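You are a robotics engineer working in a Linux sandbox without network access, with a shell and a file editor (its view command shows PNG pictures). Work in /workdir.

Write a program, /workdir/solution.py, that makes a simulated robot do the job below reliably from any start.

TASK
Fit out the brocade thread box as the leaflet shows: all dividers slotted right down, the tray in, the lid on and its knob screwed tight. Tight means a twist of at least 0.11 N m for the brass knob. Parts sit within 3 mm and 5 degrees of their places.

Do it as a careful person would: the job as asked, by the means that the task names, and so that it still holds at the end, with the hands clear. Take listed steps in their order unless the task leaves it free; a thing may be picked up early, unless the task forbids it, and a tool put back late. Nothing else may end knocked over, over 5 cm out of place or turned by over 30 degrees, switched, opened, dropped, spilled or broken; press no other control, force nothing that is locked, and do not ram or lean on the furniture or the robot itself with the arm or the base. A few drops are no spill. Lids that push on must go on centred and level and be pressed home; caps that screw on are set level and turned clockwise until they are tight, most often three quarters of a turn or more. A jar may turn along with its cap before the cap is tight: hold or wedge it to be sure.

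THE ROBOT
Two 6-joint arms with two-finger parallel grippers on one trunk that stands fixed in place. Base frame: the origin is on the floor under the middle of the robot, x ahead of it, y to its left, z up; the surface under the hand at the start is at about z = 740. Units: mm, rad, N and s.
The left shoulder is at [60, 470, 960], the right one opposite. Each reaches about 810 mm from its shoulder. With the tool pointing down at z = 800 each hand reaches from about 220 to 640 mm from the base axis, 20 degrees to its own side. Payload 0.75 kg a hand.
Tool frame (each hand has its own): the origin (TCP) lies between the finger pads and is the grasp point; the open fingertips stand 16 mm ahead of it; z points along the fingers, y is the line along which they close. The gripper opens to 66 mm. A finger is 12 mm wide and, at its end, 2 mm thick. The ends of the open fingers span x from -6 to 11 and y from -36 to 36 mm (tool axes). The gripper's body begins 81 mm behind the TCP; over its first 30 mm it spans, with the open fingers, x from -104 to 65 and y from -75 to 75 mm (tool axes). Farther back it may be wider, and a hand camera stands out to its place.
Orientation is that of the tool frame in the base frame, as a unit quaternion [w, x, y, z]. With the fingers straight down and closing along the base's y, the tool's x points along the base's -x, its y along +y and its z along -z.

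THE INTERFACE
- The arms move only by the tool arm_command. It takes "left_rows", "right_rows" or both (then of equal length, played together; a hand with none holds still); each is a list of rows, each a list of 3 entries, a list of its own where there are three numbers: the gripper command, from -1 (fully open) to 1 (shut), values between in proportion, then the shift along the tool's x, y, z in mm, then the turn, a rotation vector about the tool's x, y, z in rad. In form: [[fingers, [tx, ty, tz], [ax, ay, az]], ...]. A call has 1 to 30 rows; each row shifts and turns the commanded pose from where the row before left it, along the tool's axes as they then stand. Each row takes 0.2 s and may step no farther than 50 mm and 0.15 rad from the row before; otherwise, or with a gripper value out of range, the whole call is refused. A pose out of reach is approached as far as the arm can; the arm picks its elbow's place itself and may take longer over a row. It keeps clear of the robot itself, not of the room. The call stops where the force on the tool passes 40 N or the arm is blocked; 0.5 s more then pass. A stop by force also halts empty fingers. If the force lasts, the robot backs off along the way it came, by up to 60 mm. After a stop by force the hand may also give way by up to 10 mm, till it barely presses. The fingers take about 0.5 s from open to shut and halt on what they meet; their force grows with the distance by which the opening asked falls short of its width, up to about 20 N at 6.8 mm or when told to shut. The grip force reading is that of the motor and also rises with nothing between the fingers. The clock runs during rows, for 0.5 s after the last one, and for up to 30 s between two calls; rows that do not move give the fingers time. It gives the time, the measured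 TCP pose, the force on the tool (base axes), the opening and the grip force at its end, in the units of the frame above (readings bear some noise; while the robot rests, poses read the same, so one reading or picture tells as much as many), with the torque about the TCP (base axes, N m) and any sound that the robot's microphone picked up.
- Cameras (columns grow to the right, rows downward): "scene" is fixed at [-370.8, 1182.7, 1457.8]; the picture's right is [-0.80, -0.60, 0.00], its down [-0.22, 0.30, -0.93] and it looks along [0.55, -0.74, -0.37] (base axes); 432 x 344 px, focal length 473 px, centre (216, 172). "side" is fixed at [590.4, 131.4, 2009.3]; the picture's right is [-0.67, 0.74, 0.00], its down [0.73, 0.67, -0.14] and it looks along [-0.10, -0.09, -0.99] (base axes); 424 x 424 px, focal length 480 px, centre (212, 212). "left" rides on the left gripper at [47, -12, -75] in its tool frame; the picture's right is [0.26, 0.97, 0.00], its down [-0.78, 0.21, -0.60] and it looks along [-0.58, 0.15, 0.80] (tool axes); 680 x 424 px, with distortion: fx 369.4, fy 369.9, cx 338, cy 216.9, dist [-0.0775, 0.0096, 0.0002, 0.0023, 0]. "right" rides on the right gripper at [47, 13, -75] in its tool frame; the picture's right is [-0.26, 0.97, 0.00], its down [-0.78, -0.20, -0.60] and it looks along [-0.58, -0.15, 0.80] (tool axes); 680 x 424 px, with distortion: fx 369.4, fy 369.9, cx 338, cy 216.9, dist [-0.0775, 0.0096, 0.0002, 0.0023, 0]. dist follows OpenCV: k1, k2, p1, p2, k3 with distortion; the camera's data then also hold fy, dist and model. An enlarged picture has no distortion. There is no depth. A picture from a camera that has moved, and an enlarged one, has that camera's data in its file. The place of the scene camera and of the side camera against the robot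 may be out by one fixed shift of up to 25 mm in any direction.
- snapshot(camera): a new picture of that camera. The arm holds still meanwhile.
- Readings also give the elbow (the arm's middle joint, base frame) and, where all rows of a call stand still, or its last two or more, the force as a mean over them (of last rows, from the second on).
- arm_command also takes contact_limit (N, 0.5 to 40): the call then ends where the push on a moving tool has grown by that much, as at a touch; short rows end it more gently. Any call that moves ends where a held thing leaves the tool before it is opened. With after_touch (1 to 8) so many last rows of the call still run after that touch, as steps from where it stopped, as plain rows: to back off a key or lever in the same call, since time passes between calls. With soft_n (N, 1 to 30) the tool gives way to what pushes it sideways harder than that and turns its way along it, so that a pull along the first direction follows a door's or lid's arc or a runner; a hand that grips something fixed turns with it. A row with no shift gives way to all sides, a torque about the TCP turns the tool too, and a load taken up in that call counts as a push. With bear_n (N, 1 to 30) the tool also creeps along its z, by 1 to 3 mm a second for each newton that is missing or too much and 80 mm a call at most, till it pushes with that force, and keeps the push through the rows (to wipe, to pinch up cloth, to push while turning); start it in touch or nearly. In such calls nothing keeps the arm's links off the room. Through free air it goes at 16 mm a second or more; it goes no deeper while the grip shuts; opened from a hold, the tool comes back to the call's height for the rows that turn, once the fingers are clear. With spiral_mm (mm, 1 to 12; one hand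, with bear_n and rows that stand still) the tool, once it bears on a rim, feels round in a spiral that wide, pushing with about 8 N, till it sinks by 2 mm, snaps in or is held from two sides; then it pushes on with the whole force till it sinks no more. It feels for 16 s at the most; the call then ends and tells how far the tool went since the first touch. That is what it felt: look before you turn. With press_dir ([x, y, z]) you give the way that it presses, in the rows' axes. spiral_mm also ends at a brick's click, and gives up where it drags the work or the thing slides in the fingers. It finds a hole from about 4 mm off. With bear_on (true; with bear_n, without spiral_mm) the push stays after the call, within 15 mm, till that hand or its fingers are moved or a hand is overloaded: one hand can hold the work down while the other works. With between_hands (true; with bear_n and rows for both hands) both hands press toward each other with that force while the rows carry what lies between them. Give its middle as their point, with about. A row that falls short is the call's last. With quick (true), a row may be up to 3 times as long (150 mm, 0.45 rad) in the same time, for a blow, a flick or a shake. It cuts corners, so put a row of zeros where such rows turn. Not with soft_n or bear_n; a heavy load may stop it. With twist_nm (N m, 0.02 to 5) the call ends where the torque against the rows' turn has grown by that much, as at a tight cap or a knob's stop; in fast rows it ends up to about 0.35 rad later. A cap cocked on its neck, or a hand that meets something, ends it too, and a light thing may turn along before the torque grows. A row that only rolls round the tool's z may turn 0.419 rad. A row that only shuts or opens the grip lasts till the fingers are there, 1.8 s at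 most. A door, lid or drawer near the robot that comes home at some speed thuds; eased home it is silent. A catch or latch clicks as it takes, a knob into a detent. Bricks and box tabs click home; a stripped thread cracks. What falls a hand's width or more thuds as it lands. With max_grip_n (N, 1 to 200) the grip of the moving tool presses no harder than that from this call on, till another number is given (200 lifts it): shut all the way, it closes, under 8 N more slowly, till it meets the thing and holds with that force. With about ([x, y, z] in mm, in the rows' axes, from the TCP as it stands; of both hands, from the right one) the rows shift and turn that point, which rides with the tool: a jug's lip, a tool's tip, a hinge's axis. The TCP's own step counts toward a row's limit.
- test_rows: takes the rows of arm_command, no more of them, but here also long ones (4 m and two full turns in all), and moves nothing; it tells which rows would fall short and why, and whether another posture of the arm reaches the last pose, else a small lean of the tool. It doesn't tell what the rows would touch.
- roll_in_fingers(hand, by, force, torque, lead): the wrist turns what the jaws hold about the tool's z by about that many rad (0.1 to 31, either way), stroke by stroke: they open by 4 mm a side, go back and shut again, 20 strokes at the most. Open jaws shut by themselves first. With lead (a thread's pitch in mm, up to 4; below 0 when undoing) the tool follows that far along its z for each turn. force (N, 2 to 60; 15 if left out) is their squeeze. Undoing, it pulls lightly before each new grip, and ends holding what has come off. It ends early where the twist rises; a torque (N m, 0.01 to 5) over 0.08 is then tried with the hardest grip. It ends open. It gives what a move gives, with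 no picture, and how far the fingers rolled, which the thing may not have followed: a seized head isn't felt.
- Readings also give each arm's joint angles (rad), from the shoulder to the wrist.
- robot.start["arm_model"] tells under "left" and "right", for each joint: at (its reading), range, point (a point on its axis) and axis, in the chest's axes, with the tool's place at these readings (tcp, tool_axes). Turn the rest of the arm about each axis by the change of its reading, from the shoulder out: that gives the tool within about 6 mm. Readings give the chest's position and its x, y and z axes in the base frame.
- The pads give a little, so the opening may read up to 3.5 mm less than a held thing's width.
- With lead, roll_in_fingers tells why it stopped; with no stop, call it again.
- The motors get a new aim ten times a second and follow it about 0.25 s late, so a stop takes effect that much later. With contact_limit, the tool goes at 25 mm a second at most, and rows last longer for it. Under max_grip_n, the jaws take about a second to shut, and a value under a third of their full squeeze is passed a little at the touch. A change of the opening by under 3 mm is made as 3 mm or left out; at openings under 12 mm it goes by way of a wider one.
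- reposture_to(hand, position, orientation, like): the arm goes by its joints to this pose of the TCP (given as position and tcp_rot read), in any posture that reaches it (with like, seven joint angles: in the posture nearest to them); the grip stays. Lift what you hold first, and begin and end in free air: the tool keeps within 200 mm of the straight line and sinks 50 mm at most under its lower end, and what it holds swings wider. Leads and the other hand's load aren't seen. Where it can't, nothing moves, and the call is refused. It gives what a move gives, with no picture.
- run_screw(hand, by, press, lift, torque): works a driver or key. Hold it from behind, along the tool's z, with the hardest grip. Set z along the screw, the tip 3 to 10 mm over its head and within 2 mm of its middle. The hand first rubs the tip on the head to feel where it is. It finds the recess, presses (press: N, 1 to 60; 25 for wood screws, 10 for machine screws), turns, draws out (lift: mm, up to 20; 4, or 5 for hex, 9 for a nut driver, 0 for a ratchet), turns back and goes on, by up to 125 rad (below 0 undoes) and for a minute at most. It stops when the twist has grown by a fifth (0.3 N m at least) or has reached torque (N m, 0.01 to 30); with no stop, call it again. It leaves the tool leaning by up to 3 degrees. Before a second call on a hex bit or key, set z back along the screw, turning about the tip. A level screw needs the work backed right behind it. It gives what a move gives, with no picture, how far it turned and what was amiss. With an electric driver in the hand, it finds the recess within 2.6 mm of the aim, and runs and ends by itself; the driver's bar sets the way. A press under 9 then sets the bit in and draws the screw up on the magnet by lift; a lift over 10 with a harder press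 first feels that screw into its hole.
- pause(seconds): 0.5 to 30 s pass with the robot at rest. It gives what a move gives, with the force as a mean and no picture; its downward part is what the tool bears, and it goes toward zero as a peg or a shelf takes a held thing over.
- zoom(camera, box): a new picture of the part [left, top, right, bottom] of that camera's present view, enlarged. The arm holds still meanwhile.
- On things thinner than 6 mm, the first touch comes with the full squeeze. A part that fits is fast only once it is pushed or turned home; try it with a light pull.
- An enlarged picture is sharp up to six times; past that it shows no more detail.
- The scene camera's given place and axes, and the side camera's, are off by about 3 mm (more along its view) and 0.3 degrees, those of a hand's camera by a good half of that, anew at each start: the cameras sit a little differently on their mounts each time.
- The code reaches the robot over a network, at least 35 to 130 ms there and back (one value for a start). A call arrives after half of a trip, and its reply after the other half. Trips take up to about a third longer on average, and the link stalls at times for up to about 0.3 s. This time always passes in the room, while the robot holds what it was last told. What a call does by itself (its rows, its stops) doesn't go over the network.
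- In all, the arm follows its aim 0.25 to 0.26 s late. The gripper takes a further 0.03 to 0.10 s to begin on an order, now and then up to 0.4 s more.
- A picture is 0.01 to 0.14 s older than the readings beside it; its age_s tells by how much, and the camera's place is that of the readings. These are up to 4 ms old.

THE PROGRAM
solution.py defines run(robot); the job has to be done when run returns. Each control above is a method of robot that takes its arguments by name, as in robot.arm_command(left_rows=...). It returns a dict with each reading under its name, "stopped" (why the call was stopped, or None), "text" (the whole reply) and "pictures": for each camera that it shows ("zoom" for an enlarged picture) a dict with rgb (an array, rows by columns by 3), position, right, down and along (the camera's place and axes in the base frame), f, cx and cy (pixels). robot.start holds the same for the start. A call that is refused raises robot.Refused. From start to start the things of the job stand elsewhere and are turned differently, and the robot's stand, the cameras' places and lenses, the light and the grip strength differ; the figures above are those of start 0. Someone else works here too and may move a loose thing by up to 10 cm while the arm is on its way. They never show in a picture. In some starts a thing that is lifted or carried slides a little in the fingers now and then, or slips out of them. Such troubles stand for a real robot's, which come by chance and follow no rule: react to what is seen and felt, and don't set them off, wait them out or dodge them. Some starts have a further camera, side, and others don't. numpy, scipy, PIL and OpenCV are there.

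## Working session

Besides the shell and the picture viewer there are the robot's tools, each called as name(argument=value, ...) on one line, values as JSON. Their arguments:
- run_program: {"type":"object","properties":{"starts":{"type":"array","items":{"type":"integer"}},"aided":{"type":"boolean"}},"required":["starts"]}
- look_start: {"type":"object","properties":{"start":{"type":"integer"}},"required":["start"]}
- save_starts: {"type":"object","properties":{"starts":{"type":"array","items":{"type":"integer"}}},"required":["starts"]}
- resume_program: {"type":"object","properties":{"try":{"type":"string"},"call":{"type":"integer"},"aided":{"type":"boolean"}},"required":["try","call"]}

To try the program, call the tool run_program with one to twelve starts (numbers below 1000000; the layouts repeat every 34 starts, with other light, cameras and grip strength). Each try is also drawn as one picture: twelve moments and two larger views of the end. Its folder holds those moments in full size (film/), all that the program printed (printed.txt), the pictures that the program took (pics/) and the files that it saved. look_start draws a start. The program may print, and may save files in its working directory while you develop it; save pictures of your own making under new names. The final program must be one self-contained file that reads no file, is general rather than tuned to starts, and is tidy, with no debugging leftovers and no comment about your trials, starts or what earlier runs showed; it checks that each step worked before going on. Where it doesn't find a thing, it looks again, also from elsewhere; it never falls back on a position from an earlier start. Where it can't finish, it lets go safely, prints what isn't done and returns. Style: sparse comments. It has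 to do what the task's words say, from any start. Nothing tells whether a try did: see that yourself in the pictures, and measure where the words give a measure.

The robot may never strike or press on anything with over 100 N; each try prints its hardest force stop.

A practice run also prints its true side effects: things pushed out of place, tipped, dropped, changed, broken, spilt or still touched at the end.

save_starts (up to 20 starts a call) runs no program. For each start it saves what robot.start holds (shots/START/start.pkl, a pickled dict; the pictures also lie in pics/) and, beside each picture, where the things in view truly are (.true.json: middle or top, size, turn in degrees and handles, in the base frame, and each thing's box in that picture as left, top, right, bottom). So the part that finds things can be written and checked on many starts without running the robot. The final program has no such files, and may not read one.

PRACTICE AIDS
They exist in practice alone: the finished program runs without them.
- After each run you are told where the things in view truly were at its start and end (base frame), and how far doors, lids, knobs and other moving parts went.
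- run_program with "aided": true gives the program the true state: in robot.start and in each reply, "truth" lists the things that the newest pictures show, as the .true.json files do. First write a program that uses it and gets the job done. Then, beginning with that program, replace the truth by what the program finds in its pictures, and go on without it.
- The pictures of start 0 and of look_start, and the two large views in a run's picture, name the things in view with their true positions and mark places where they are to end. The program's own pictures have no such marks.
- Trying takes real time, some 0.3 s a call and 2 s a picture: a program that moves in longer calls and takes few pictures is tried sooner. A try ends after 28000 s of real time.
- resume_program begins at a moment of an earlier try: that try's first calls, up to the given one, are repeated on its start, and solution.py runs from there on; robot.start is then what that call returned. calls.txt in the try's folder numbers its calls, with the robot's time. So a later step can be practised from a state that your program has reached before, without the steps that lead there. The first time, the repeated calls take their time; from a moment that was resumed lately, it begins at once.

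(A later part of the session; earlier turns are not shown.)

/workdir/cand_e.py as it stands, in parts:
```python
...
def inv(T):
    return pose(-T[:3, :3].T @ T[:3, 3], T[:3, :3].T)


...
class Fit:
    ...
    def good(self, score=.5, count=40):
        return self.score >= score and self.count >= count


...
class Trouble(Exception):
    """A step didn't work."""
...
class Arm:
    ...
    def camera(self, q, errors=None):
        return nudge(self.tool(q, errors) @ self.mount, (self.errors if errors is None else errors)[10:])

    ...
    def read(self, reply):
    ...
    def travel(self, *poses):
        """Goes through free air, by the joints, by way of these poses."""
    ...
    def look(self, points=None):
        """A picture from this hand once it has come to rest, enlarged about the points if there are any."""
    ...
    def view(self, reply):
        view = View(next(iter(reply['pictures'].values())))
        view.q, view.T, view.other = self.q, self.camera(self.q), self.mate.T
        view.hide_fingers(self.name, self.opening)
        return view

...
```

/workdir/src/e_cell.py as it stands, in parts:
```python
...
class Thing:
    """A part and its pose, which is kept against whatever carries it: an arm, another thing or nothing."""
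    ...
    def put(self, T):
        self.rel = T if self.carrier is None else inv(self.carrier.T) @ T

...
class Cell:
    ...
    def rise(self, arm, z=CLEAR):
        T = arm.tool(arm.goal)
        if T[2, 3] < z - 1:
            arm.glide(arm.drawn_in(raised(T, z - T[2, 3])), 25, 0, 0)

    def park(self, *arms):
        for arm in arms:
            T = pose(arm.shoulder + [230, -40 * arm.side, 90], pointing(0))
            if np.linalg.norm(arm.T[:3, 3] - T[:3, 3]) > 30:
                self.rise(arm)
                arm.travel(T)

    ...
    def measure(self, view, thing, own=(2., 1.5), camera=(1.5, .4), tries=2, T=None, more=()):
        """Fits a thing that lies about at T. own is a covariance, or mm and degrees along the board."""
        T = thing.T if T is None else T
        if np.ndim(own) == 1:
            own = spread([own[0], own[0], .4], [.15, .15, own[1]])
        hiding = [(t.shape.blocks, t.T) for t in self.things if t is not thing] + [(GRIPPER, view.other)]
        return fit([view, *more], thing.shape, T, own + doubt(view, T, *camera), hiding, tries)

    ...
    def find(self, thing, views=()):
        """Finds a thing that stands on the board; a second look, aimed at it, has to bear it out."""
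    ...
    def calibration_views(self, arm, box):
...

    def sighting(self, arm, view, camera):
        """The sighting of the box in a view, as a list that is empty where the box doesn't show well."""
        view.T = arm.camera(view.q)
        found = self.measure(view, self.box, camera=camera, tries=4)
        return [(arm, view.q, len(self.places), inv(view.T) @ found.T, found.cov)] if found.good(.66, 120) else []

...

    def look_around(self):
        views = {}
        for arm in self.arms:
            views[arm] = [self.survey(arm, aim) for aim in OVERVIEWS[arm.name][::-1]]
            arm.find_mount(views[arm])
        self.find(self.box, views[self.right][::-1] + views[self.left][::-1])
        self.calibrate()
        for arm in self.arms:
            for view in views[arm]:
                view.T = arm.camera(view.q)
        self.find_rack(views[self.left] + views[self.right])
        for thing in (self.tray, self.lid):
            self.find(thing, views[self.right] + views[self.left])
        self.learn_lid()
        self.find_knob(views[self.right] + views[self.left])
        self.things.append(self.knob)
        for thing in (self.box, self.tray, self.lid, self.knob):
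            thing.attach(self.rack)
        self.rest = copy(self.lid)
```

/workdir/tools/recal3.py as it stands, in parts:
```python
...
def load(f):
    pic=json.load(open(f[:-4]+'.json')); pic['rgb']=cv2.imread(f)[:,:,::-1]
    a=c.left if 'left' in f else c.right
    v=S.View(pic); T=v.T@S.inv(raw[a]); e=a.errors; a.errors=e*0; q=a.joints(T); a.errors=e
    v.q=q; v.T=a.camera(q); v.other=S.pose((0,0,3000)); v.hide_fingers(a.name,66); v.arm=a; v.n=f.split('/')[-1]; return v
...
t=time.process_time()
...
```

```bash
cd /workdir && cp final_d.py solution.py; export OMP_NUM_THREADS=1 OPENBLAS_NUM_THREADS=1; for f in final_d.py cand_e.py; do echo $f; for j in 1 2 3 4; do for k in 7 25; do python3 tools/recal3.py $f runs/103_start1038 1038 $k $j & done; wait; done; done
```

```text
final_d.py
1038 7 ok 5s [524.2  38.6 742.7] yaw 89.28 13 [1.9 1.9 2.1 1.  1.8 1.  0.7 1.3 1.2 2.1 1.6 1.2 1.5] [ 2.4  0.8 -0.  -5.9 -1.3 -2.1] [-1.3  0.5 -0.   2.6  1.1 -0.2]
1038 25 ok 5s [524.3  38.9 743.2] yaw 89.35 14 [2.2 1.8 2.1 0.9 1.5 1.4 0.6 0.9 0.8 1.2 2.1 1.2 1.4 1. ] [ 2.3  0.6  0.  -5.9 -1.3 -2.1] [-1.3  0.4 -0.2  2.6  1.1 -0.2]
1038 7 ok 5s [524.3  38.5 743.2] yaw 89.30 14 [2.2 1.9 2.2 0.6 1.7 0.9 0.8 1.1 1.1 1.5 1.7 1.3 1.3 1.3] [ 2.4  0.8 -0.1 -5.9 -1.3 -2.1] [-1.3  0.4 -0.   2.6  1.1 -0.2]
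1038 25 ok 5s [524.2  38.7 743.3] yaw 89.32 15 [2.4 2.3 1.9 1.6 1.  1.6 1.5 0.6 1.  0.9 1.4 2.2 1.4 1.5 1.1] [ 2.3  0.6 -0.1 -5.9 -1.2 -2.1] [-1.3  0.4 -0.2  2.6  1.1 -0.2]
1038 7 ok 6s [524.4  38.6 743.1] yaw 89.30 14 [2.1 1.9 2.1 0.8 1.8 1.  0.7 1.2 1.1 1.5 1.7 1.3 1.3 1.3] [ 2.4  0.8 -0.1 -5.9 -1.3 -2.1] [-1.3  0.4 -0.1  2.6  1.1 -0.2]
1038 25 ok 6s [524.4  38.9 743.5] yaw 89.33 15 [2.4 2.4 1.9 1.6 1.  1.5 1.4 0.6 0.9 0.9 1.3 2.1 1.3 1.5 1.1] [ 2.3  0.6 -0.1 -5.9 -1.2 -2.2] [-1.3  0.4 -0.2  2.6  1.1 -0.2]
1038 25 ok 5s [524.4  39.1 743.1] yaw 89.32 15 [2.2 2.9 1.9 1.6 1.  1.6 1.5 0.7 1.  0.9 1.3 2.2 1.3 1.5 1.1] [ 2.3  0.6 -0.1 -5.9 -1.2 -2.2] [-1.3  0.5 -0.3  2.6  1.1 -0.2]
1038 7 ok 5s [524.1  38.2 743.2] yaw 89.26 15 [2.3 1.9 2.  1.6 0.9 1.9 1.1 0.7 1.3 1.2 1.7 1.7 1.6 1.5 1.3] [ 2.4  0.8 -0.2 -5.9 -1.2 -2.1] [-1.3  0.3 -0.   2.5  1.1 -0.1]
cand_e.py
1038 7 ok 11s [524.7  38.4 743.3] yaw 89.25 16 [1.1 2.2 1.7 1.5 1.7 1.2 1.5 1.2 0.8 1.1 1.2 1.5 1.6 1.4 1.4 1.3] [ 2.4  0.9 -0.2 -5.9 -1.3 -2.1] [-1.3  0.4 -0.1  2.6  1.1 -0.2]
1038 25 ok 11s [524.6  38.9 743.3] yaw 89.31 16 [1.1 2.3 1.7 1.7 1.7 1.1 1.4 1.5 0.5 0.9 0.9 1.2 2.  1.3 1.4 1.1] [ 2.3  0.6 -0.1 -5.9 -1.2 -2.1] [-1.3  0.4 -0.3  2.6  1.1 -0.2]
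1038 25 ok 11s [524.5  38.9 743.3] yaw 89.31 16 [1.1 2.3 1.6 1.6 1.7 1.1 1.4 1.5 0.5 0.9 0.9 1.2 2.  1.3 1.4 1.1] [ 2.3  0.6 -0.1 -5.9 -1.2 -2.1] [-1.3  0.4 -0.3  2.6  1.1 -0.2]
1038 7 ok 11s [524.7  38.4 743.3] yaw 89.25 16 [1.1 2.2 1.7 1.5 1.7 1.2 1.5 1.2 0.8 1.1 1.2 1.5 1.6 1.4 1.4 1.3] [ 2.4  0.9 -0.2 -5.9 -1.3 -2.1] [-1.3  0.4 -0.1  2.6  1.1 -0.2]
1038 25 ok 10s [524.6  38.9 743.3] yaw 89.31 16 [1.1 2.3 1.7 1.6 1.7 1.1 1.4 1.5 0.5 0.9 0.9 1.2 2.  1.3 1.4 1.1] [ 2.3  0.6 -0.1 -5.9 -1.2 -2.1] [-1.3  0.4 -0.3  2.6  1.1 -0.2]
1038 7 ok 11s [524.7  38.4 743.3] yaw 89.25 16 [1.1 2.2 1.7 1.5 1.7 1.2 1.5 1.2 0.8 1.1 1.2 1.5 1.6 1.4 1.4 1.3] [ 2.4  0.9 -0.2 -5.9 -1.3 -2.1] [-1.3  0.4 -0.1  2.6  1.1 -0.2]
1038 25 ok 11s [524.6  38.9 743.3] yaw 89.31 16 [1.  2.2 1.7 1.6 1.7 1.1 1.4 1.5 0.5 1.  0.9 1.2 2.  1.3 1.4 1.1] [ 2.3  0.6 -0.1 -5.9 -1.2 -2.1] [-1.3  0.5 -0.3  2.6  1.1 -0.2]
1038 7 ok 11s [524.7  38.4 743.3] yaw 89.25 16 [1.1 2.2 1.7 1.5 1.7 1.2 1.5 1.2 0.8 1.1 1.2 1.5 1.6 1.4 1.4 1.3] [ 2.4  0.9 -0.2 -5.9 -1.3 -2.1] [-1.3  0.4 -0.1  2.6  1.1 -0.2]
```

```bash
cd /workdir && md5sum solution.py final_d.py && python3 - <<'EOF'
p='/workdir/src/e_cell.py'
s=open(p).read()
old=s[s.index("    def sighting(self, arm, view, camera):"):s.index("    def look_around(self):")]
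new='''    def sighting(self, arm, view, camera=(4., 1.2)):
        """The sighting of the box in a view, as a list that is empty where the box doesn't show well."""
        view.T = arm.camera(view.q)
        found = self.measure(view, self.box, camera=camera, tries=4)
        return [(arm, view.q, len(self.places), inv(view.T) @ found.T, found.cov)] if found.good(.66, 120) else []

    def reconcile(self, sightings, places):
        """Adjusts the arms and the box to the sightings and gives those that then agree."""
        misses = calibrate(self.arms, sightings, places) if sightings else []
        self.box.put(places[-1])
        return [s for s, miss in zip(sightings, misses) if miss < 6]

    def calibrate(self):
        """Looks at the box from several postures of each arm and works out the arms' errors."""
        box, least = self.box, 3 if self.places else 5
        for _ in range(3):
            views, sightings, places = [], list(self.sightings), self.places + [box.T]
            for arm in self.arms:
                self.park(arm.mate)
                self.rise(arm)
                for T in islice(self.calibration_views(arm, Thing('box', box.T)), 6 if self.places else 8):
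                    arm.travel(T)
                    views.append((arm, arm.look()))
                    seen = sum(s[0] is arm for s in sightings)
                    sightings += self.sighting(*views[-1], (4., 1.2) if seen > 1 else (8., 3.))
                    if seen < 4:
                        self.reconcile(sightings, places)
            self.reconcile(sightings, places)
            # A fit from a poor first guess may take one edge of the rim for the other, so all are made anew.
            for _ in range(2):
                sightings = self.reconcile(self.sightings + [s for view in views for s in self.sighting(*view)], places)
            if all(sum(s[0] is arm and s[2] == len(self.places) for s in sightings) >= least for arm in self.arms):
                self.reconcile(sightings, places)
                if self.places:
                    self.rack.put(places[0] @ inv(self.places[0]) @ self.rack.T)
                self.floor, self.sightings, self.places = box.p[2], sightings, places
                return
            self.find(box)
        raise Trouble('the cameras could not be matched to the arms')

'''
s=s.replace(old,new)
open(p,'w').write(s)
EOF
./mkfinal.sh; cp solution.py cand_e.py; cp final_d.py solution.py; grep -n "def put" -A 10 cand_e.py; grep -n "\.calibrate()" -B12 -A10 cand_e.py | sed -n 28,80p
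export OMP_NUM_THREADS=1 OPENBLAS_NUM_THREADS=1
for n in 1030 1031 1032 1033 1034 1035 1036 1037 1038 1039; do (python3 tools/recal3.py final_d.py runs/103_start$n $n 2>&1 | tail -1 | sed 's/^/d /' > /tmp/o_d) & (python3 tools/recal3.py cand_e.py runs/103_start$n $n 2>&1 | tail -1| sed 's/^/e /' > /tmp/o_e) & wait; cat /tmp/o_d /tmp/o_e; python3 - <<EOF
import json,glob
for f in glob.glob('shots/$n/pics/000_scene.true.json'):
    d=json.load(open(f))
    d=d if isinstance(d,list) else d.get('things',d)
    print('   true',[(t.get('middle'),t.get('turn', t.get('turn_deg'))) for t in d if 'thread box' in str(t.get('name')) and 'leaflet' not in str(t.get('name'))])
EOF
done
```

```text
272cab0511a9cea48e04cd6fcb160d97  solution.py
272cab0511a9cea48e04cd6fcb160d97  final_d.py
1010:    def put(self, T):
1011-        self.rel = T if self.carrier is None else inv(self.carrier.T) @ T
1012-
1013-    def attach(self, carrier):
1014-        T, self.carrier = self.T, carrier
1015-        self.put(T)
1016-
1017-    def corners(self):
1018-        return apply(self.T, self.shape.corners)
1019-
1020-
--
1766:    def put_lid(self, arm, lid, box, seat):
1767-        """Rests the lid on the rim with one corner dipped in, and rubs it toward that corner and back till it drops."""
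1768-        inward = np.r_[np.sign(apply(inv(box.T), arm.shoulder)[:2]), 0]
1769-        tilt = rot(np.r_[-inward[1] / TRAY[1], inward[0] / TRAY[0], 0] * 9)
1770-        # The dark lid shows its edges only well clear of the dark box.
1771-        self.hover(arm, lid, box.T @ raised(seat, 105))
1772-        self.bring(lid, box.T @ pose(-4 * inward + (BOX[2] + 14) * UP, tilt @ seat[:3, :3]), 8, (1.2, 1.2, 2, .8, .8, .4), 4)
1773-        arm.rub(3.)
1774-        for share in (3.5, -3, 0):
1775-            arm.rub(3., (apply(box.T, share * inward) - lid.p) * [1, 1, 0], 12)
1776-        self.let_go(arm, lid, box, seat)
2378-        self.arrange()
2379-        self.fit_all()
2380-
2381-    def arrange(self):
2382-        self.draw_board()
2383-        for _ in range(3):
2384-            if not self.slide_box():
2385-                break
2386-        if np.linalg.norm(self.box.p - self.places[0][:3, 3]) > 60:
2387:            self.calibrate()
2388-
2389-    def fit_all(self):
2390-        for part in self.parts:
2391-            if not part.done:
2392-                if part is self.lid:
2393-                    self.plumb(self.of_kind('low'))
2394-                self.retry(part, lambda: self.fit_part(part))
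2395-        self.lid.hold, self.lid.done = 'lid by knob', False
2396-        self.retry(self.lid, lambda: self.lid_seated() or self.fit_part(self.lid))
2397-
d 1030 7 ok 5s [472.6  -8.  744.3] yaw 90.53 16 [0.8 1.5 0.6 0.7 0.6 0.7 1.1 2.  0.5 0.6 0.5 0.8 1.2 0.5 0.6 0.8] [-0.9  0.4 -0.1  1.3  2.2  1.3] [ 0.6  0.   0.3 -0.6 -0.7 -3.1]
e 1030 7 ok 11s [472.5  -7.6 744. ] yaw 90.55 16 [0.7 1.3 0.4 0.8 0.7 0.6 1.2 1.7 0.5 0.6 0.5 0.8 1.3 0.5 0.6 0.8] [-0.9  0.4 -0.1  1.3  2.2  1.3] [ 0.6  0.1  0.3 -0.6 -0.7 -3. ]
   true [(None, None)]
d 1031 7 ok 5s [520.7  41.5 746.6] yaw 90.37 16 [0.6 1.2 1.  1.1 1.5 1.2 0.6 0.6 0.7 1.  0.8 0.8 0.9 1.1 0.9 0.4] [ 0.2  0.1 -0.2 -0.7  1.9 -0.7] [ 0.9 -0.2  0.  -1.5  0.2  2.1]
e 1031 7 ok 8s [520.5  42.1 746. ] yaw 90.39 16 [0.6 1.4 1.2 0.8 1.4 1.  0.4 0.6 0.6 0.9 0.6 0.8 1.  0.9 0.8 0.5] [ 0.2  0.  -0.1 -0.6  1.9 -0.7] [ 1.  -0.  -0.1 -1.5  0.2  2.1]
   true [(None, None)]
d 1032 7 ok 5s [523.6  36.5 745.1] yaw 89.65 16 [0.7 1.2 0.8 0.8 1.  1.  1.  0.7 0.6 1.7 1.3 0.9 1.1 1.  1.  0.8] [ 0.1 -0.2  0.3  1.3 -0.7  0.2] [ 0.5 -0.2  0.2 -1.5  0.9  3.6]
e 1032 7 ok 10s [523.6  36.5 745.1] yaw 89.65 16 [0.7 1.2 0.8 0.8 1.  1.  1.  0.7 0.6 1.7 1.3 0.9 1.1 1.  0.9 0.8] [ 0.1 -0.2  0.3  1.3 -0.7  0.2] [ 0.5 -0.2  0.2 -1.5  0.9  3.6]
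   true [(None, None)]
d 1033 7 ok 5s [620.7  40.8 744.4] yaw 90.30 15 [0.6 0.9 1.  1.3 0.8 0.3 0.9 0.8 0.7 1.4 1.  1.2 1.5 1.  1.4] [-0.4  0.1  0.   0.8  1.7 -1.2] [ 0.6  0.3 -0.2 -1.4  0.2 -0.3]
e 1033 7 ok 11s [620.6  41.  744.2] yaw 90.31 15 [0.7 0.9 1.  1.3 0.8 0.4 0.8 0.8 0.6 1.4 1.  1.2 1.5 1.  1.4] [-0.4  0.1  0.1  0.8  1.6 -1.2] [ 0.7  0.3 -0.2 -1.4  0.1 -0.3]
   true [(None, None)]
d 1034 7 FAIL 4s [627.   39.5 745.5] yaw 89.06 13 [ 4.6  9.1 21.5  3.4  2.4 15.7  0.8  1.5  1.1  1.6  1.4  0.8  1.3] [-0.2 -1.4  0.9  2.2 -3.5  0.1] [ 0.5  0.5 -0.4 -2.1 -1.  -3.1]
e 1034 7 ok 11s [633.9  30.6 744.9] yaw 89.29 15 [0.9 0.9 1.2 1.5 0.6 0.7 0.9 0.8 0.9 1.3 0.9 1.  0.9 0.4 1. ] [-0.1  0.5 -0.2  2.2 -3.7 -0.3] [-0.2  0.2 -0.1 -2.  -0.9 -3.3]
   true [(None, None)]
d 1035 7 ok 5s [623.9  36.7 745.4] yaw 89.88 14 [2.2 2.1 1.6 0.9 1.5 1.9 1.5 1.7 1.1 2.6 2.3 2.2 1.7 2.1] [ 1.8  0.8 -0.5 -3.8  0.4  1.6] [ 1.9  0.7 -0.6 -5.8  0.5 -2.9]
e 1035 7 ok 12s [623.9  37.2 744.8] yaw 89.93 16 [0.9 2.2 2.2 1.7 0.9 1.1 1.9 1.5 1.4 1.8 1.1 2.6 2.2 1.9 1.7 2.2] [ 1.7  0.8 -0.4 -3.9  0.4  1.7] [ 1.9  0.8 -0.6 -5.8  0.5 -2.9]
   true [(None, None)]
d 1036 7 ok 5s [580.2 -12.4 744.8] yaw 89.36 16 [0.9 1.2 2.  1.4 1.7 0.6 0.5 0.9 0.6 0.9 0.6 0.9 0.6 0.6 0.7 0.5] [ 0.4  0.3 -0.  -0.8 -1.9 -4.6] [-2.1 -0.2  0.2  4.9 -0.2 -3.6]
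e 1036 7 ok 11s [580.1 -11.9 744.3] yaw 89.37 16 [0.8 1.1 1.9 0.9 1.7 0.5 0.5 0.8 0.5 0.8 0.4 0.8 0.6 0.6 0.6 0.5] [ 0.4  0.2  0.  -0.8 -1.9 -4.6] [-2.1 -0.1  0.1  4.9 -0.2 -3.5]
   true [(None, None)]
d 1037 7 ok 5s [577.9  90.  745. ] yaw 89.79 16 [0.7 1.  0.5 0.9 0.4 0.6 0.5 1.  0.2 0.5 0.7 0.9 0.8 0.4 0.5 1. ] [ 0.7  0.3 -0.1 -1.8 -0.8  0.6] [-0.4  0.2 -0.4  1.1 -0.   2.4]
e 1037 7 ok 10s [577.9  89.9 745. ] yaw 89.79 16 [0.7 1.  0.5 0.8 0.4 0.6 0.5 1.  0.2 0.5 0.6 0.9 0.8 0.4 0.5 1. ] [ 0.7  0.3 -0.1 -1.8 -0.8  0.6] [-0.4  0.2 -0.4  1.1 -0.   2.4]
   true [(None, None)]
d 1038 7 ok 5s [524.2  38.4 743.2] yaw 89.29 14 [2.2 1.9 2.2 0.6 1.7 0.9 0.7 1.2 1.1 1.5 1.7 1.4 1.4 1.3] [ 2.4  0.8 -0.1 -5.9 -1.3 -2.1] [-1.3  0.4 -0.   2.6  1.1 -0.2]
e 1038 7 ok 11s [524.7  38.5 743.2] yaw 89.24 16 [1.1 2.3 2.6 1.6 1.7 1.4 1.5 1.2 0.9 1.2 1.2 1.5 1.8 1.5 1.4 1.4] [ 2.3  0.8 -0.1 -5.9 -1.3 -2.1] [-1.3  0.5 -0.1  2.6  1.1 -0.1]
   true [(None, None)]
d 1039 7 ok 5s [524.6  45.4 744.9] yaw 90.40 16 [0.7 1.2 1.1 0.7 0.6 0.9 1.1 0.9 0.4 0.8 0.8 0.9 1.5 1.4 0.6 0.9] [ 1.   0.3 -0.1 -4.   0.5  0.5] [-0.4  0.1 -0.2  2.8 -0.7  2. ]
e 1039 7 ok 11s [524.6  46.2 744.7] yaw 90.45 16 [0.7 1.2 1.  0.8 0.5 1.3 1.2 1.  0.6 0.9 0.7 1.  1.6 1.2 0.6 0.9] [ 1.   0.2  0.  -4.   0.5  0.6] [-0.4  0.2 -0.3  2.8 -0.8  2. ]
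   true [(None, None)]
```

```bash
cd /workdir && python3 - <<'EOF'
p='/workdir/src/e_cell.py'
s=open(p).read()
old='''                self.reconcile(sightings, places)
                if self.places:
                    self.rack.put(places[0] @ inv(self.places[0]) @ self.rack.T)
                self.floor,'''
new='''                calibrate(self.arms, sightings, places)
                if self.places:
                    self.rack.put(places[0] @ inv(self.places[0]) @ self.rack.T)
                box.put(places[-1])
                self.floor,'''
assert old in s
open(p,'w').write(s.replace(old,new))
EOF
./mkfinal.sh && cp solution.py final_e.py && rm -rf src_v17 && cp -r src src_v17 && diff final_d.py final_e.py; OMP_NUM_THREADS=1 python3 tools/recal3.py final_e.py runs/103_start1034 1034; md5sum solution.py final_e.py
```

```text
1046c1046
<     n = len(ERRORS)
---
>     n, guesses = len(ERRORS), np.array([np.r_[T[:2, 3], yaw_of(T)] for T in places])
1051c1051,1052
<         return errors, [turned((u, v, BOARD_TOP + 2 * x[2 * n]), yaw) for u, v, yaw in x[2 * n + 1:].reshape(-1, 3)]
---
>         spots = guesses + x[2 * n + 1:].reshape(-1, 3) * [5, 5, .02]
>         return errors, [turned((u, v, BOARD_TOP + 2 * x[2 * n]), yaw) for u, v, yaw in spots]
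1058,1059c1059,1060
<     x = np.concatenate([arm.errors / ERRORS for arm in arms] + [[0]] + [np.r_[T[:2, 3], yaw_of(T)] for T in places])
<     x = least_squares(lambda x: np.r_[misses(x).ravel(), x[:2 * n + 1]], x, loss='soft_l1', f_scale=2., max_nfev=12).x
---
>     x = np.concatenate([arm.errors / ERRORS for arm in arms] + [np.zeros(1 + guesses.size)])
>     x = least_squares(lambda x: np.r_[misses(x).ravel(), x[:2 * n + 1]], x, loss='soft_l1', f_scale=2., ftol=1e-5, max_nfev=40).x
1346a1348,1359
>     def sighting(self, arm, view, camera=(4., 1.2)):
>         """The sighting of the box in a view, as a list that is empty where the box doesn't show well."""
>         view.T = arm.camera(view.q)
>         found = self.measure(view, self.box, camera=camera, tries=4)
>         return [(arm, view.q, len(self.places), inv(view.T) @ found.T, found.cov)] if found.good(.66, 120) else []
> 
>     def reconcile(self, sightings, places):
>         """Adjusts the arms and the box to the sightings and gives those that then agree."""
>         misses = calibrate(self.arms, sightings, places) if sightings else []
>         self.box.put(places[-1])
>         return [s for s, miss in zip(sightings, misses) if miss < 6]
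> 
1351c1364
<             sightings, places = list(self.sightings), self.places + [box.T]
---
>             views, sightings, places = [], list(self.sightings), self.places + [box.T]
1357c1370
<                     view = arm.look()
---
>                     views.append((arm, arm.look()))
1359,1366c1372,1378
<                     found = self.measure(view, box, camera=(4., 1.2) if seen > 1 else (8., 3.), tries=4)
<                     if found.good(.66, 120):
<                         sightings.append((arm, view.q, len(self.places), inv(view.T) @ found.T, found.cov))
<                         if seen < 2:
<                             calibrate(self.arms, sightings, places)
<                             box.put(places[-1])
<             if sightings:
<                 sightings = [s for s, miss in zip(sightings, calibrate(self.arms, sightings, places)) if miss < 6]
---
>                     sightings += self.sighting(*views[-1], (4., 1.2) if seen > 1 else (8., 3.))
>                     if seen < 4:
>                         self.reconcile(sightings, places)
>             self.reconcile(sightings, places)
>             # A fit from a poor first guess may take one edge of the rim for the other, so all are made anew.
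>             for _ in range(2):
>                 sightings = self.reconcile(self.sightings + [s for view in views for s in self.sighting(*view)], places)
1034 7 ok 9s [633.9  30.6 744.9] yaw 89.29 15 [0.9 0.9 1.2 1.5 0.6 0.7 0.9 0.8 0.9 1.3 0.9 1.  0.9 0.4 1. ] [-0.1  0.5 -0.2  2.2 -3.7 -0.3] [-0.2  0.2 -0.1 -2.  -0.9 -3.3]
2d66e1f5d9dbb3ffc369b50c6746d17f  solution.py
2d66e1f5d9dbb3ffc369b50c6746d17f  final_e.py
```

run_program(starts=[1040,1041,1042,1043,1044,1045,1046,1047,1048,1049])

```text
start 1040: the program ran to its end; ended at 1571 s after 775 calls; force stops 0; side effects: none; picture: runs/107_start1040/film.png
truly, at the start (base frame, mm): low divider middle [415.0, 350.0, 757.0], turned -90.0 degrees; cross divider middle [455.0, 350.0, 766.0], turned -90.0 degrees; low divider middle [495.0, 350.0, 757.0], turned -90.0 degrees; cross divider middle [535.0, 350.0, 766.0], turned -90.0 degrees; long divider middle [575.0, 350.0, 766.0], turned -90.0 degrees; low divider middle [615.0, 350.0, 757.0], turned -90.0 degrees; cross divider middle [655.0, 350.0, 766.0], turned -90.0 degrees; long divider middle [695.0, 350.0, 766.0], turned -90.0 degrees; lift-out tray middle [465.0, -170.0, 759.0], turned -87.0 degrees; brocade lid middle [645.0, -170.0, 768.0], turned -92.0 degrees; brass knob middle [414.0, -1.0, 755.0], turned -144.0 degrees; brocade thread box middle [575.0, 90.0, 785.0], turned -90.0 degrees; cartonnage board middle [555.0, 90.0, 749.0], turned -90.0 degrees
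truly, at the end (base frame, mm): low divider middle [403.0, 21.0, 804.0], turned 153.0 degrees; cross divider middle [402.0, 21.0, 770.0], turned -26.0 degrees; low divider middle [423.0, 63.0, 805.0], turned -27.0 degrees; cross divider middle [422.0, 63.0, 770.0], turned -26.0 degrees; long divider middle [403.0, 72.0, 770.0], turned -116.0 degrees; low divider middle [444.0, 105.0, 804.0], turned -26.0 degrees; cross divider middle [443.0, 105.0, 770.0], turned -25.0 degrees; long divider middle [442.0, 54.0, 770.0], turned -116.0 degrees; lift-out tray middle [423.0, 63.0, 803.0], turned -116.0 degrees; brocade lid middle [422.0, 63.0, 828.0], turned -117.0 degrees; brass knob middle [422.0, 63.0, 838.0], turned 78.0 degrees
All parts are fitted and the knob is tight.

start 1041: the program ran to its end; ended at 1534 s after 767 calls; force stops 0; side effects: none; picture: runs/107_start1041/film.png
truly, at the start (base frame, mm): low divider middle [415.0, 200.0, 757.0], turned -90.0 degrees; cross divider middle [455.0, 200.0, 766.0], turned -90.0 degrees; low divider middle [495.0, 200.0, 757.0], turned -90.0 degrees; cross divider middle [535.0, 200.0, 766.0], turned -90.0 degrees; long divider middle [575.0, 200.0, 766.0], turned -90.0 degrees; low divider middle [615.0, 200.0, 757.0], turned -90.0 degrees; cross divider middle [655.0, 200.0, 766.0], turned -90.0 degrees; long divider middle [695.0, 200.0, 766.0], turned -90.0 degrees; lift-out tray middle [465.0, -320.0, 759.0], turned -87.0 degrees; brocade lid middle [645.0, -320.0, 768.0], turned -92.0 degrees; brass knob middle [392.0, -135.0, 755.0], turned 150.0 degrees; brocade thread box middle [575.0, -60.0, 785.0], turned -90.0 degrees; cartonnage board middle [555.0, -60.0, 749.0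], turned -90.0 degrees
truly, at the end (base frame, mm): low divider middle [402.0, -41.0, 804.0], turned -32.0 degrees; cross divider middle [401.0, -41.0, 770.0], turned -31.0 degrees; low divider middle [427.0, -2.0, 804.0], turned -32.0 degrees; cross divider middle [426.0, -1.0, 770.0], turned -31.0 degrees; long divider middle [407.0, 10.0, 770.0], turned -122.0 degrees; low divider middle [451.0, 38.0, 804.0], turned -32.0 degrees; cross divider middle [451.0, 39.0, 770.0], turned -31.0 degrees; long divider middle [444.0, -12.0, 770.0], turned -122.0 degrees; lift-out tray middle [427.0, -1.0, 803.0], turned -122.0 degrees; brocade lid middle [426.0, -1.0, 828.0], turned -122.0 degrees; brass knob middle [426.0, -1.0, 838.0], turned 21.0 degrees
All parts are fitted and the knob is tight.

start 1042: the program ran to its end; ended at 1937 s after 983 calls; force stops 0; side effects: none; picture: runs/107_start1042/film.png
truly, at the start (base frame, mm): low divider middle [415.0, 300.0, 757.0], turned -90.0 degrees; cross divider middle [455.0, 300.0, 766.0], turned -90.0 degrees; low divider middle [495.0, 300.0, 757.0], turned -90.0 degrees; cross divider middle [535.0, 300.0, 766.0], turned -90.0 degrees; long divider middle [575.0, 300.0, 766.0], turned -90.0 degrees; low divider middle [615.0, 300.0, 757.0], turned -90.0 degrees; cross divider middle [655.0, 300.0, 766.0], turned -90.0 degrees; long divider middle [695.0, 300.0, 766.0], turned -90.0 degrees; lift-out tray middle [446.0, -261.0, 759.0], turned 99.0 degrees; brocade lid middle [645.0, -220.0, 768.0], turned -92.0 degrees; brass knob middle [408.0, -35.0, 755.0], turned -90.0 degrees; brocade thread box middle [575.0, 40.0, 785.0], turned -90.0 degrees; cartonnage board middle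 [555.0, 40.0, 749.0], turned -90.0 degrees
truly, at the end (base frame, mm): low divider middle [387.0, -16.0, 804.0], turned -25.0 degrees; cross divider middle [387.0, -17.0, 770.0], turned -25.0 degrees; low divider middle [407.0, 26.0, 804.0], turned -25.0 degrees; cross divider middle [407.0, 26.0, 770.0], turned -25.0 degrees; long divider middle [387.0, 35.0, 770.0], turned -115.0 degrees; low divider middle [427.0, 69.0, 804.0], turned -25.0 degrees; cross divider middle [426.0, 69.0, 770.0], turned -25.0 degrees; long divider middle [427.0, 17.0, 770.0], turned -115.0 degrees; lift-out tray middle [407.0, 26.0, 803.0], turned 65.0 degrees; brocade lid middle [407.0, 26.0, 828.0], turned -115.0 degrees; brass knob middle [407.0, 26.0, 838.0], turned 144.0 degrees
Looking for the knob again: a part slipped out of the right hand.
Looking for the knob again: the knob is not where it was.
Looking for the knob again: a part slipped out of the right hand.
All parts are fitted and the knob is tight.

start 1043: the program ran to its end; ended at 1502 s after 755 calls; force stops 0; side effects: none; picture: runs/107_start1043/film.png
truly, at the start (base frame, mm): low divider middle [315.0, 250.0, 757.0], turned -90.0 degrees; cross divider middle [355.0, 250.0, 766.0], turned -90.0 degrees; low divider middle [395.0, 250.0, 757.0], turned -90.0 degrees; cross divider middle [435.0, 250.0, 766.0], turned -90.0 degrees; long divider middle [475.0, 250.0, 766.0], turned -90.0 degrees; low divider middle [515.0, 250.0, 757.0], turned -90.0 degrees; cross divider middle [555.0, 250.0, 766.0], turned -90.0 degrees; long divider middle [595.0, 250.0, 766.0], turned -90.0 degrees; lift-out tray middle [333.0, -301.0, 759.0], turned -87.0 degrees; brocade lid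 middle [545.0, -270.0, 768.0], turned -92.0 degrees; brass knob middle [310.0, -74.0, 755.0], turned 2.0 degrees; brocade thread box middle [475.0, -10.0, 785.0], turned -90.0 degrees; cartonnage board middle [455.0, -10.0, 749.0], turned -90.0 degrees
truly, at the end (base frame, mm): low divider middle [325.0, -47.0, 804.0], turned -19.0 degrees; cross divider middle [324.0, -45.0, 770.0], turned -19.0 degrees; low divider middle [340.0, -2.0, 805.0], turned -18.0 degrees; cross divider middle [340.0, -1.0, 770.0], turned -19.0 degrees; long divider middle [320.0, 6.0, 770.0], turned -109.0 degrees; low divider middle [356.0, 42.0, 804.0], turned -19.0 degrees; cross divider middle [355.0, 44.0, 770.0], turned -19.0 degrees; long divider middle [360.0, -8.0, 770.0], turned -109.0 degrees; lift-out tray middle [340.0, -2.0, 803.0], turned 71.0 degrees; brocade lid middle [340.0, -1.0, 828.0], turned -110.0 degrees; brass knob middle [340.0, -1.0, 838.0], turned -118.0 degrees
All parts are fitted and the knob is tight.

start 1044: the program ran to its end; ended at 1684 s after 800 calls; force stops 0; side effects: none; picture: runs/107_start1044/film.png
truly, at the start (base frame, mm): low divider middle [365.0, 250.0, 757.0], turned -90.0 degrees; cross divider middle [405.0, 250.0, 766.0], turned -90.0 degrees; low divider middle [445.0, 250.0, 757.0], turned -90.0 degrees; cross divider middle [485.0, 250.0, 766.0], turned -90.0 degrees; long divider middle [525.0, 250.0, 766.0], turned -90.0 degrees; low divider middle [565.0, 250.0, 757.0], turned -90.0 degrees; cross divider middle [605.0, 250.0, 766.0], turned -90.0 degrees; long divider middle [645.0, 250.0, 766.0], turned -90.0 degrees; lift-out tray middle [415.0, -270.0, 759.0], turned -87.0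 degrees; brocade lid middle [595.0, -270.0, 768.0], turned -92.0 degrees; brass knob middle [355.0, -93.0, 755.0], turned 47.0 degrees; brocade thread box middle [525.0, -10.0, 785.0], turned -90.0 degrees; cartonnage board middle [505.0, -10.0, 749.0], turned -90.0 degrees
truly, at the end (base frame, mm): low divider middle [344.0, -44.0, 804.0], turned -27.0 degrees; cross divider middle [343.0, -44.0, 770.0], turned -27.0 degrees; low divider middle [366.0, -2.0, 804.0], turned -27.0 degrees; cross divider middle [365.0, -2.0, 770.0], turned -27.0 degrees; long divider middle [345.0, 8.0, 770.0], turned -117.0 degrees; low divider middle [387.0, 40.0, 804.0], turned -27.0 degrees; cross divider middle [386.0, 40.0, 770.0], turned -27.0 degrees; long divider middle [384.0, -12.0, 770.0], turned -117.0 degrees; lift-out tray middle [365.0, -2.0, 803.0], turned -117.0 degrees; brocade lid middle [365.0, -3.0, 828.0], turned -117.0 degrees; brass knob middle [365.0, -3.0, 838.0], turned -137.0 degrees
All parts are fitted and the knob is tight.

start 1045: the program ran to its end; ended at 1666 s after 828 calls; force stops 0; side effects: none; picture: runs/107_start1045/film.png
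truly, at the start (base frame, mm): low divider middle [465.0, 300.0, 757.0], turned -90.0 degrees; cross divider middle [505.0, 300.0, 766.0], turned -90.0 degrees; low divider middle [545.0, 300.0, 757.0], turned -90.0 degrees; cross divider middle [585.0, 300.0, 766.0], turned -90.0 degrees; long divider middle [625.0, 300.0, 766.0], turned -90.0 degrees; low divider middle [665.0, 300.0, 757.0], turned -90.0 degrees; cross divider middle [705.0, 300.0, 766.0], turned -90.0 degrees; long divider middle [745.0, 300.0, 766.0], turned -90.0 degrees; lift-out tray middle [515.0, -220.0, 759.0], turned -87.0 degrees; brocade lid middle [695.0, -220.0, 768.0], turned -92.0 degrees; brass knob middle [453.0, 25.0, 755.0], turned -99.0 degrees; brocade thread box middle [625.0, 40.0, 785.0], turned -90.0 degrees; cartonnage board middle [605.0, 40.0, 749.0], turned -90.0 degrees
truly, at the end (base frame, mm): low divider middle [461.0, -24.0, 804.0], turned 155.0 degrees; cross divider middle [459.0, -24.0, 770.0], turned -27.0 degrees; low divider middle [482.0, 18.0, 804.0], turned -28.0 degrees; cross divider middle [481.0, 18.0, 770.0], turned -27.0 degrees; long divider middle [461.0, 27.0, 770.0], turned -117.0 degrees; low divider middle [503.0, 60.0, 804.0], turned -27.0 degrees; cross divider middle [502.0, 59.0, 770.0], turned -27.0 degrees; long divider middle [500.0, 8.0, 770.0], turned -117.0 degrees; lift-out tray middle [482.0, 18.0, 803.0], turned -117.0 degrees; brocade lid middle [481.0, 17.0, 828.0], turned -117.0 degrees; brass knob middle [481.0, 17.0, 838.0], turned 27.0 degrees
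All parts are fitted and the knob is tight.

start 1046: the program ran to its end; ended at 1638 s after 787 calls; force stops 0; side effects: none; picture: runs/107_start1046/film.png
truly, at the start (base frame, mm): low divider middle [415.0, 300.0, 757.0], turned -90.0 degrees; cross divider middle [455.0, 300.0, 766.0], turned -90.0 degrees; low divider middle [495.0, 300.0, 757.0], turned -90.0 degrees; cross divider middle [535.0, 300.0, 766.0], turned -90.0 degrees; long divider middle [575.0, 300.0, 766.0], turned -90.0 degrees; low divider middle [615.0, 300.0, 757.0], turned -90.0 degrees; cross divider middle [655.0, 300.0, 766.0], turned -90.0 degrees; long divider middle [695.0, 300.0, 766.0], turned -90.0 degrees; lift-out tray middle [465.0, -220.0, 759.0], turned -87.0 degrees; brocade lid middle [645.0, -220.0, 768.0], turned -92.0 degrees; brass knob middle [378.0, -80.0, 755.0], turned 72.0 degrees; brocade thread box middle [575.0, 40.0, 785.0], turned -90.0 degrees; cartonnage board middle [555.0, 40.0, 749.0], turned -90.0 degrees
truly, at the end (base frame, mm): low divider middle [416.0, 23.0, 804.0], turned -24.0 degrees; cross divider middle [416.0, 23.0, 770.0], turned -25.0 degrees; low divider middle [435.0, 65.0, 804.0], turned -24.0 degrees; cross divider middle [435.0, 65.0, 770.0], turned -25.0 degrees; long divider middle [416.0, 75.0, 770.0], turned -114.0 degrees; low divider middle [455.0, 108.0, 804.0], turned -24.0 degrees; cross divider middle [455.0, 108.0, 770.0], turned -25.0 degrees; long divider middle [455.0, 57.0, 770.0], turned -114.0 degrees; lift-out tray middle [435.0, 66.0, 803.0], turned -114.0 degrees; brocade lid middle [436.0, 65.0, 828.0], turned -114.0 degrees; brass knob middle [436.0, 65.0, 838.0],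 turned -87.0 degrees
All parts are fitted and the knob is tight.

start 1047: the program ran to its end; ended at 1414 s after 720 calls; force stops 0; side effects: none; picture: runs/107_start1047/film.png
truly, at the start (base frame, mm): low divider middle [315.0, 250.0, 757.0], turned -90.0 degrees; cross divider middle [355.0, 250.0, 766.0], turned -90.0 degrees; low divider middle [395.0, 250.0, 757.0], turned -90.0 degrees; cross divider middle [435.0, 250.0, 766.0], turned -90.0 degrees; long divider middle [475.0, 250.0, 766.0], turned -90.0 degrees; low divider middle [515.0, 250.0, 757.0], turned -90.0 degrees; cross divider middle [555.0, 250.0, 766.0], turned -90.0 degrees; long divider middle [595.0, 250.0, 766.0], turned -90.0 degrees; lift-out tray middle [365.0, -270.0, 759.0], turned -87.0 degrees; brocade lid middle [545.0, -270.0, 768.0], turned -92.0 degrees; brass knob middle [297.0, -133.0, 755.0], turned 142.0 degrees; brocade thread box middle [475.0, -10.0, 785.0], turned -90.0 degrees; cartonnage board middle [455.0, -10.0, 749.0], turned -90.0 degrees
truly, at the end (base frame, mm): low divider middle [328.0, -22.0, 804.0], turned -24.0 degrees; cross divider middle [328.0, -22.0, 770.0], turned -24.0 degrees; low divider middle [348.0, 21.0, 804.0], turned -24.0 degrees; cross divider middle [347.0, 21.0, 770.0], turned -24.0 degrees; long divider middle [327.0, 29.0, 770.0], turned -114.0 degrees; low divider middle [366.0, 63.0, 804.0], turned -24.0 degrees; cross divider middle [366.0, 64.0, 770.0], turned -24.0 degrees; long divider middle [367.0, 12.0, 770.0], turned -114.0 degrees; lift-out tray middle [347.0, 21.0, 803.0], turned -114.0 degrees; brocade lid middle [348.0, 21.0, 828.0], turned -114.0 degrees; brass knob middle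 [348.0, 21.0, 838.0], turned -13.0 degrees
All parts are fitted and the knob is tight.

start 1048: the program ran to its end; ended at 1518 s after 745 calls; force stops 0; side effects: none; picture: runs/107_start1048/film.png
truly, at the start (base frame, mm): low divider middle [315.0, 350.0, 757.0], turned -90.0 degrees; cross divider middle [355.0, 350.0, 766.0], turned -90.0 degrees; low divider middle [395.0, 350.0, 757.0], turned -90.0 degrees; cross divider middle [435.0, 350.0, 766.0], turned -90.0 degrees; long divider middle [475.0, 350.0, 766.0], turned -90.0 degrees; low divider middle [515.0, 350.0, 757.0], turned -90.0 degrees; cross divider middle [555.0, 350.0, 766.0], turned -90.0 degrees; long divider middle [595.0, 350.0, 766.0], turned -90.0 degrees; lift-out tray middle [365.0, -170.0, 759.0], turned -87.0 degrees; brocade lid middle [545.0, -170.0, 768.0], turned -92.0 degrees; brass knob middle [286.0, 6.0, 755.0], turned -95.0 degrees; brocade thread box middle [475.0, 90.0, 785.0], turned -90.0 degrees; cartonnage board middle [455.0, 90.0, 749.0], turned -90.0 degrees; thread box leaflet middle [769.0, 12.0, 873.0], turned -91.0 degrees
truly, at the end (base frame, mm): low divider middle [320.0, -17.0, 804.0], turned 179.0 degrees; cross divider middle [320.0, -18.0, 770.0], turned 179.0 degrees; low divider middle [321.0, 29.0, 804.0], turned -1.0 degrees; cross divider middle [321.0, 29.0, 770.0], turned -1.0 degrees; long divider middle [300.0, 29.0, 770.0], turned -91.0 degrees; low divider middle [322.0, 76.0, 804.0], turned -1.0 degrees; cross divider middle [322.0, 75.0, 770.0], turned -1.0 degrees; long divider middle [343.0, 28.0, 770.0], turned -91.0 degrees; lift-out tray middle [321.0, 29.0, 803.0], turned -91.0 degrees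; brocade lid middle [322.0, 29.0, 828.0], turned -91.0 degrees; brass knob middle [322.0, 29.0, 838.0], turned 140.0 degrees
All parts are fitted and the knob is tight.

start 1049: the program ran to its end; ended at 1469 s after 736 calls; force stops 0; side effects: none; picture: runs/107_start1049/film.png
truly, at the start (base frame, mm): low divider middle [365.0, 150.0, 757.0], turned -90.0 degrees; cross divider middle [405.0, 150.0, 766.0], turned -90.0 degrees; low divider middle [445.0, 150.0, 757.0], turned -90.0 degrees; cross divider middle [485.0, 150.0, 766.0], turned -90.0 degrees; long divider middle [525.0, 150.0, 766.0], turned -90.0 degrees; low divider middle [565.0, 150.0, 757.0], turned -90.0 degrees; cross divider middle [605.0, 150.0, 766.0], turned -90.0 degrees; long divider middle [645.0, 150.0, 766.0], turned -90.0 degrees; lift-out tray middle [415.0, -370.0, 759.0], turned -87.0 degrees; brocade lid middle [595.0, -370.0, 768.0], turned -92.0 degrees; brass knob middle [371.0, -228.0, 755.0], turned -2.0 degrees; brocade thread box middle [525.0, -110.0, 785.0], turned -90.0 degrees; cartonnage board middle [505.0, -110.0, 749.0], turned -90.0 degrees
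truly, at the end (base frame, mm): cross divider middle [364.0, -48.0, 770.0], turned -24.0 degrees; long divider middle [344.0, -40.0, 770.0], turned -114.0 degrees; low divider middle [384.0, -6.0, 804.0], turned -24.0 degrees; cross divider middle [383.0, -6.0, 770.0], turned -24.0 degrees; long divider middle [384.0, -57.0, 770.0], turned -114.0 degrees; lift-out tray middle [364.0, -48.0, 803.0], turned 66.0 degrees; brocade lid middle [365.0, -49.0, 828.0], turned -114.0 degrees; brass knob middle [365.0, -49.0, 838.0], turned -133.0 degrees
All parts are fitted and the knob is tight.
```

```bash
cd /workdir && md5sum solution.py final_e.py && cat probe_tilt.py && for n in 1040 1043 1049; do tail -n 2 runs/107_start$n/calls.txt | cut -c1-200; ls runs/107_start$n/pics/*.png | sort -t/ -k4 -n | tail -n 32 | xargs -n1 basename | tr '\n' ' '; echo; done
```

```text
2d66e1f5d9dbb3ffc369b50c6746d17f  solution.py
2d66e1f5d9dbb3ffc369b50c6746d17f  final_e.py
def run(robot):
    print('t', robot.start.get('t'))
    for a in robot.snapshot(camera='scene').get('truth') or []:
        print(a['name'], {k: v for k, v in a.items() if k not in ('name', 'box', 'size')})
774 1568.3 s arm_command
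775 1570.5 s arm_command
517_zoom.png 535_zoom.png 539_zoom.png 542_zoom.png 554_zoom.png 572_zoom.png 575_zoom.png 577_zoom.png 579_zoom.png 592_zoom.png 594_zoom.png 596_zoom.png 602_zoom.png 605_zoom.png 620_zoom.png 637_zoom.png 642_zoom.png 646_zoom.png 649_zoom.png 682_left.png 685_left.png 688_left.png 692_left.png 702_left.png 705_left.png 800_left.png 803_left.png 806_left.png 809_left.png 815_zoom.png 820_zoom.png 824_left.png 
754 1497.5 s zoom
755 1502.4 s arm_command
497_zoom.png 514_zoom.png 517_zoom.png 520_zoom.png 533_zoom.png 551_zoom.png 554_zoom.png 557_zoom.png 569_zoom.png 586_zoom.png 589_zoom.png 591_zoom.png 593_zoom.png 598_zoom.png 601_zoom.png 614_zoom.png 628_zoom.png 633_zoom.png 637_zoom.png 640_zoom.png 674_right.png 677_right.png 680_right.png 683_right.png 696_right.png 699_right.png 795_right.png 798_right.png 801_right.png 804_right.png 812_zoom.png 817_zoom.png 
735 1466.1 s arm_command
736 1469.2 s arm_command
488_zoom.png 491_zoom.png 494_zoom.png 509_zoom.png 526_zoom.png 529_zoom.png 532_zoom.png 545_zoom.png 568_zoom.png 571_zoom.png 573_zoom.png 575_zoom.png 580_zoom.png 583_zoom.png 595_zoom.png 608_zoom.png 613_zoom.png 616_zoom.png 620_zoom.png 654_right.png 657_right.png 660_right.png 663_right.png 671_right.png 674_right.png 761_right.png 764_right.png 767_right.png 770_right.png 775_zoom.png 780_zoom.png 783_left.png 
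```

View /workdir/runs/107_start1049/film.png

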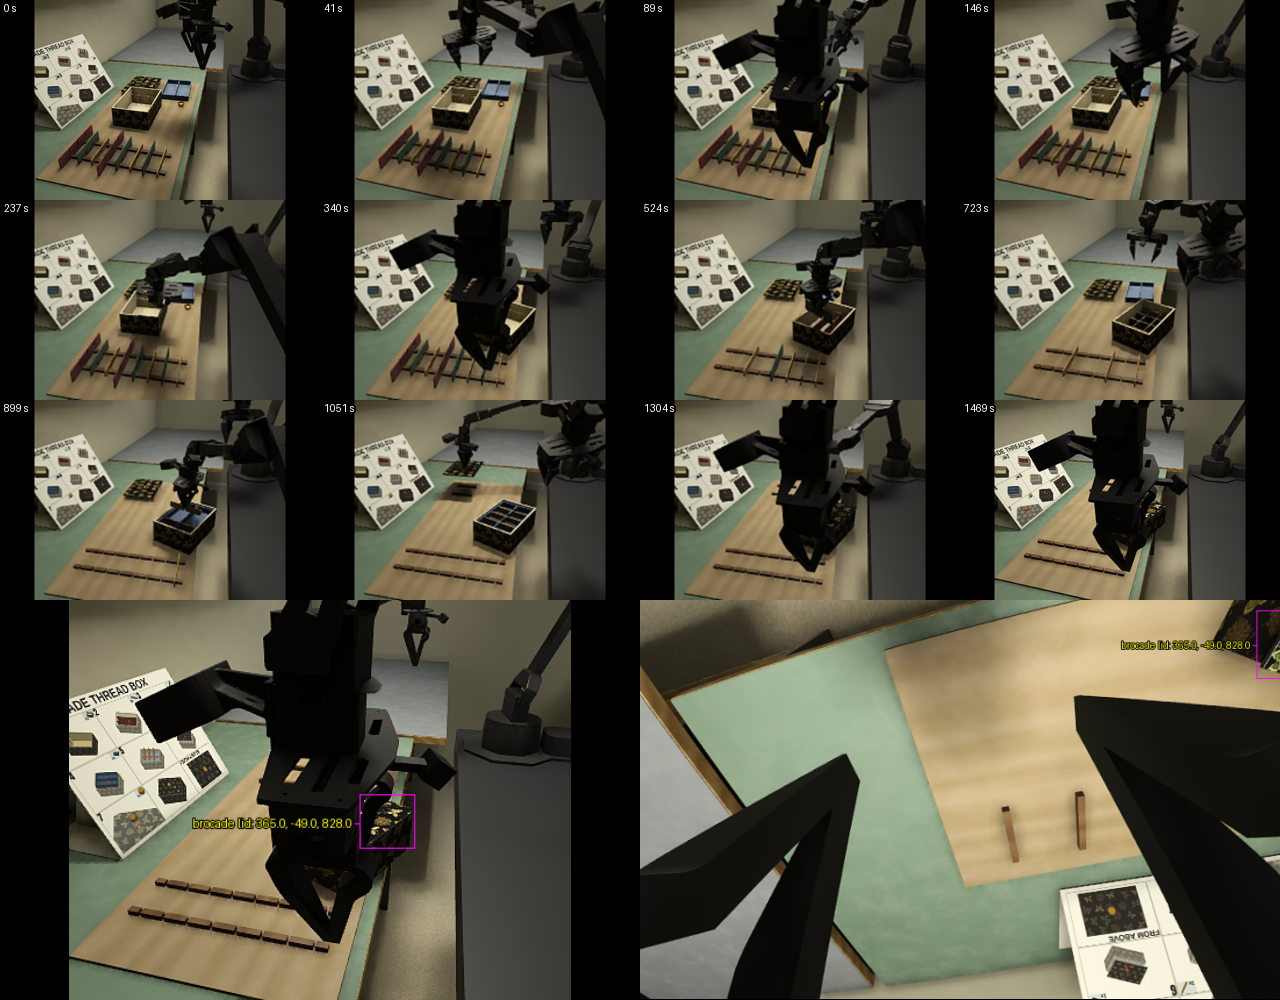

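```bash
cd /workdir && python3 - <<'EOF'
import cv2, numpy as np
ims=[cv2.resize(cv2.imread(f'runs/107_start1049/pics/{n}_zoom.png'),(680,424)) for n in (573,575,580,583)]
cv2.imwrite('/tmp/pre1049.png',np.vstack([np.hstack(ims[:2]),np.hstack(ims[2:])]))
EOF
cat > probe_tilt.py <<'EOF'
def run(robot):
    seen = {}
    for camera in ('scene', 'left', 'right'):
        for a in robot.snapshot(camera=camera).get('truth') or []:
            line = str({k: v for k, v in a.items() if k not in ('box', 'size')})
            seen[line] = 1
    print('\n'.join(seen))
EOF
cp probe_tilt.py solution.py
```

```text
(no output)
```

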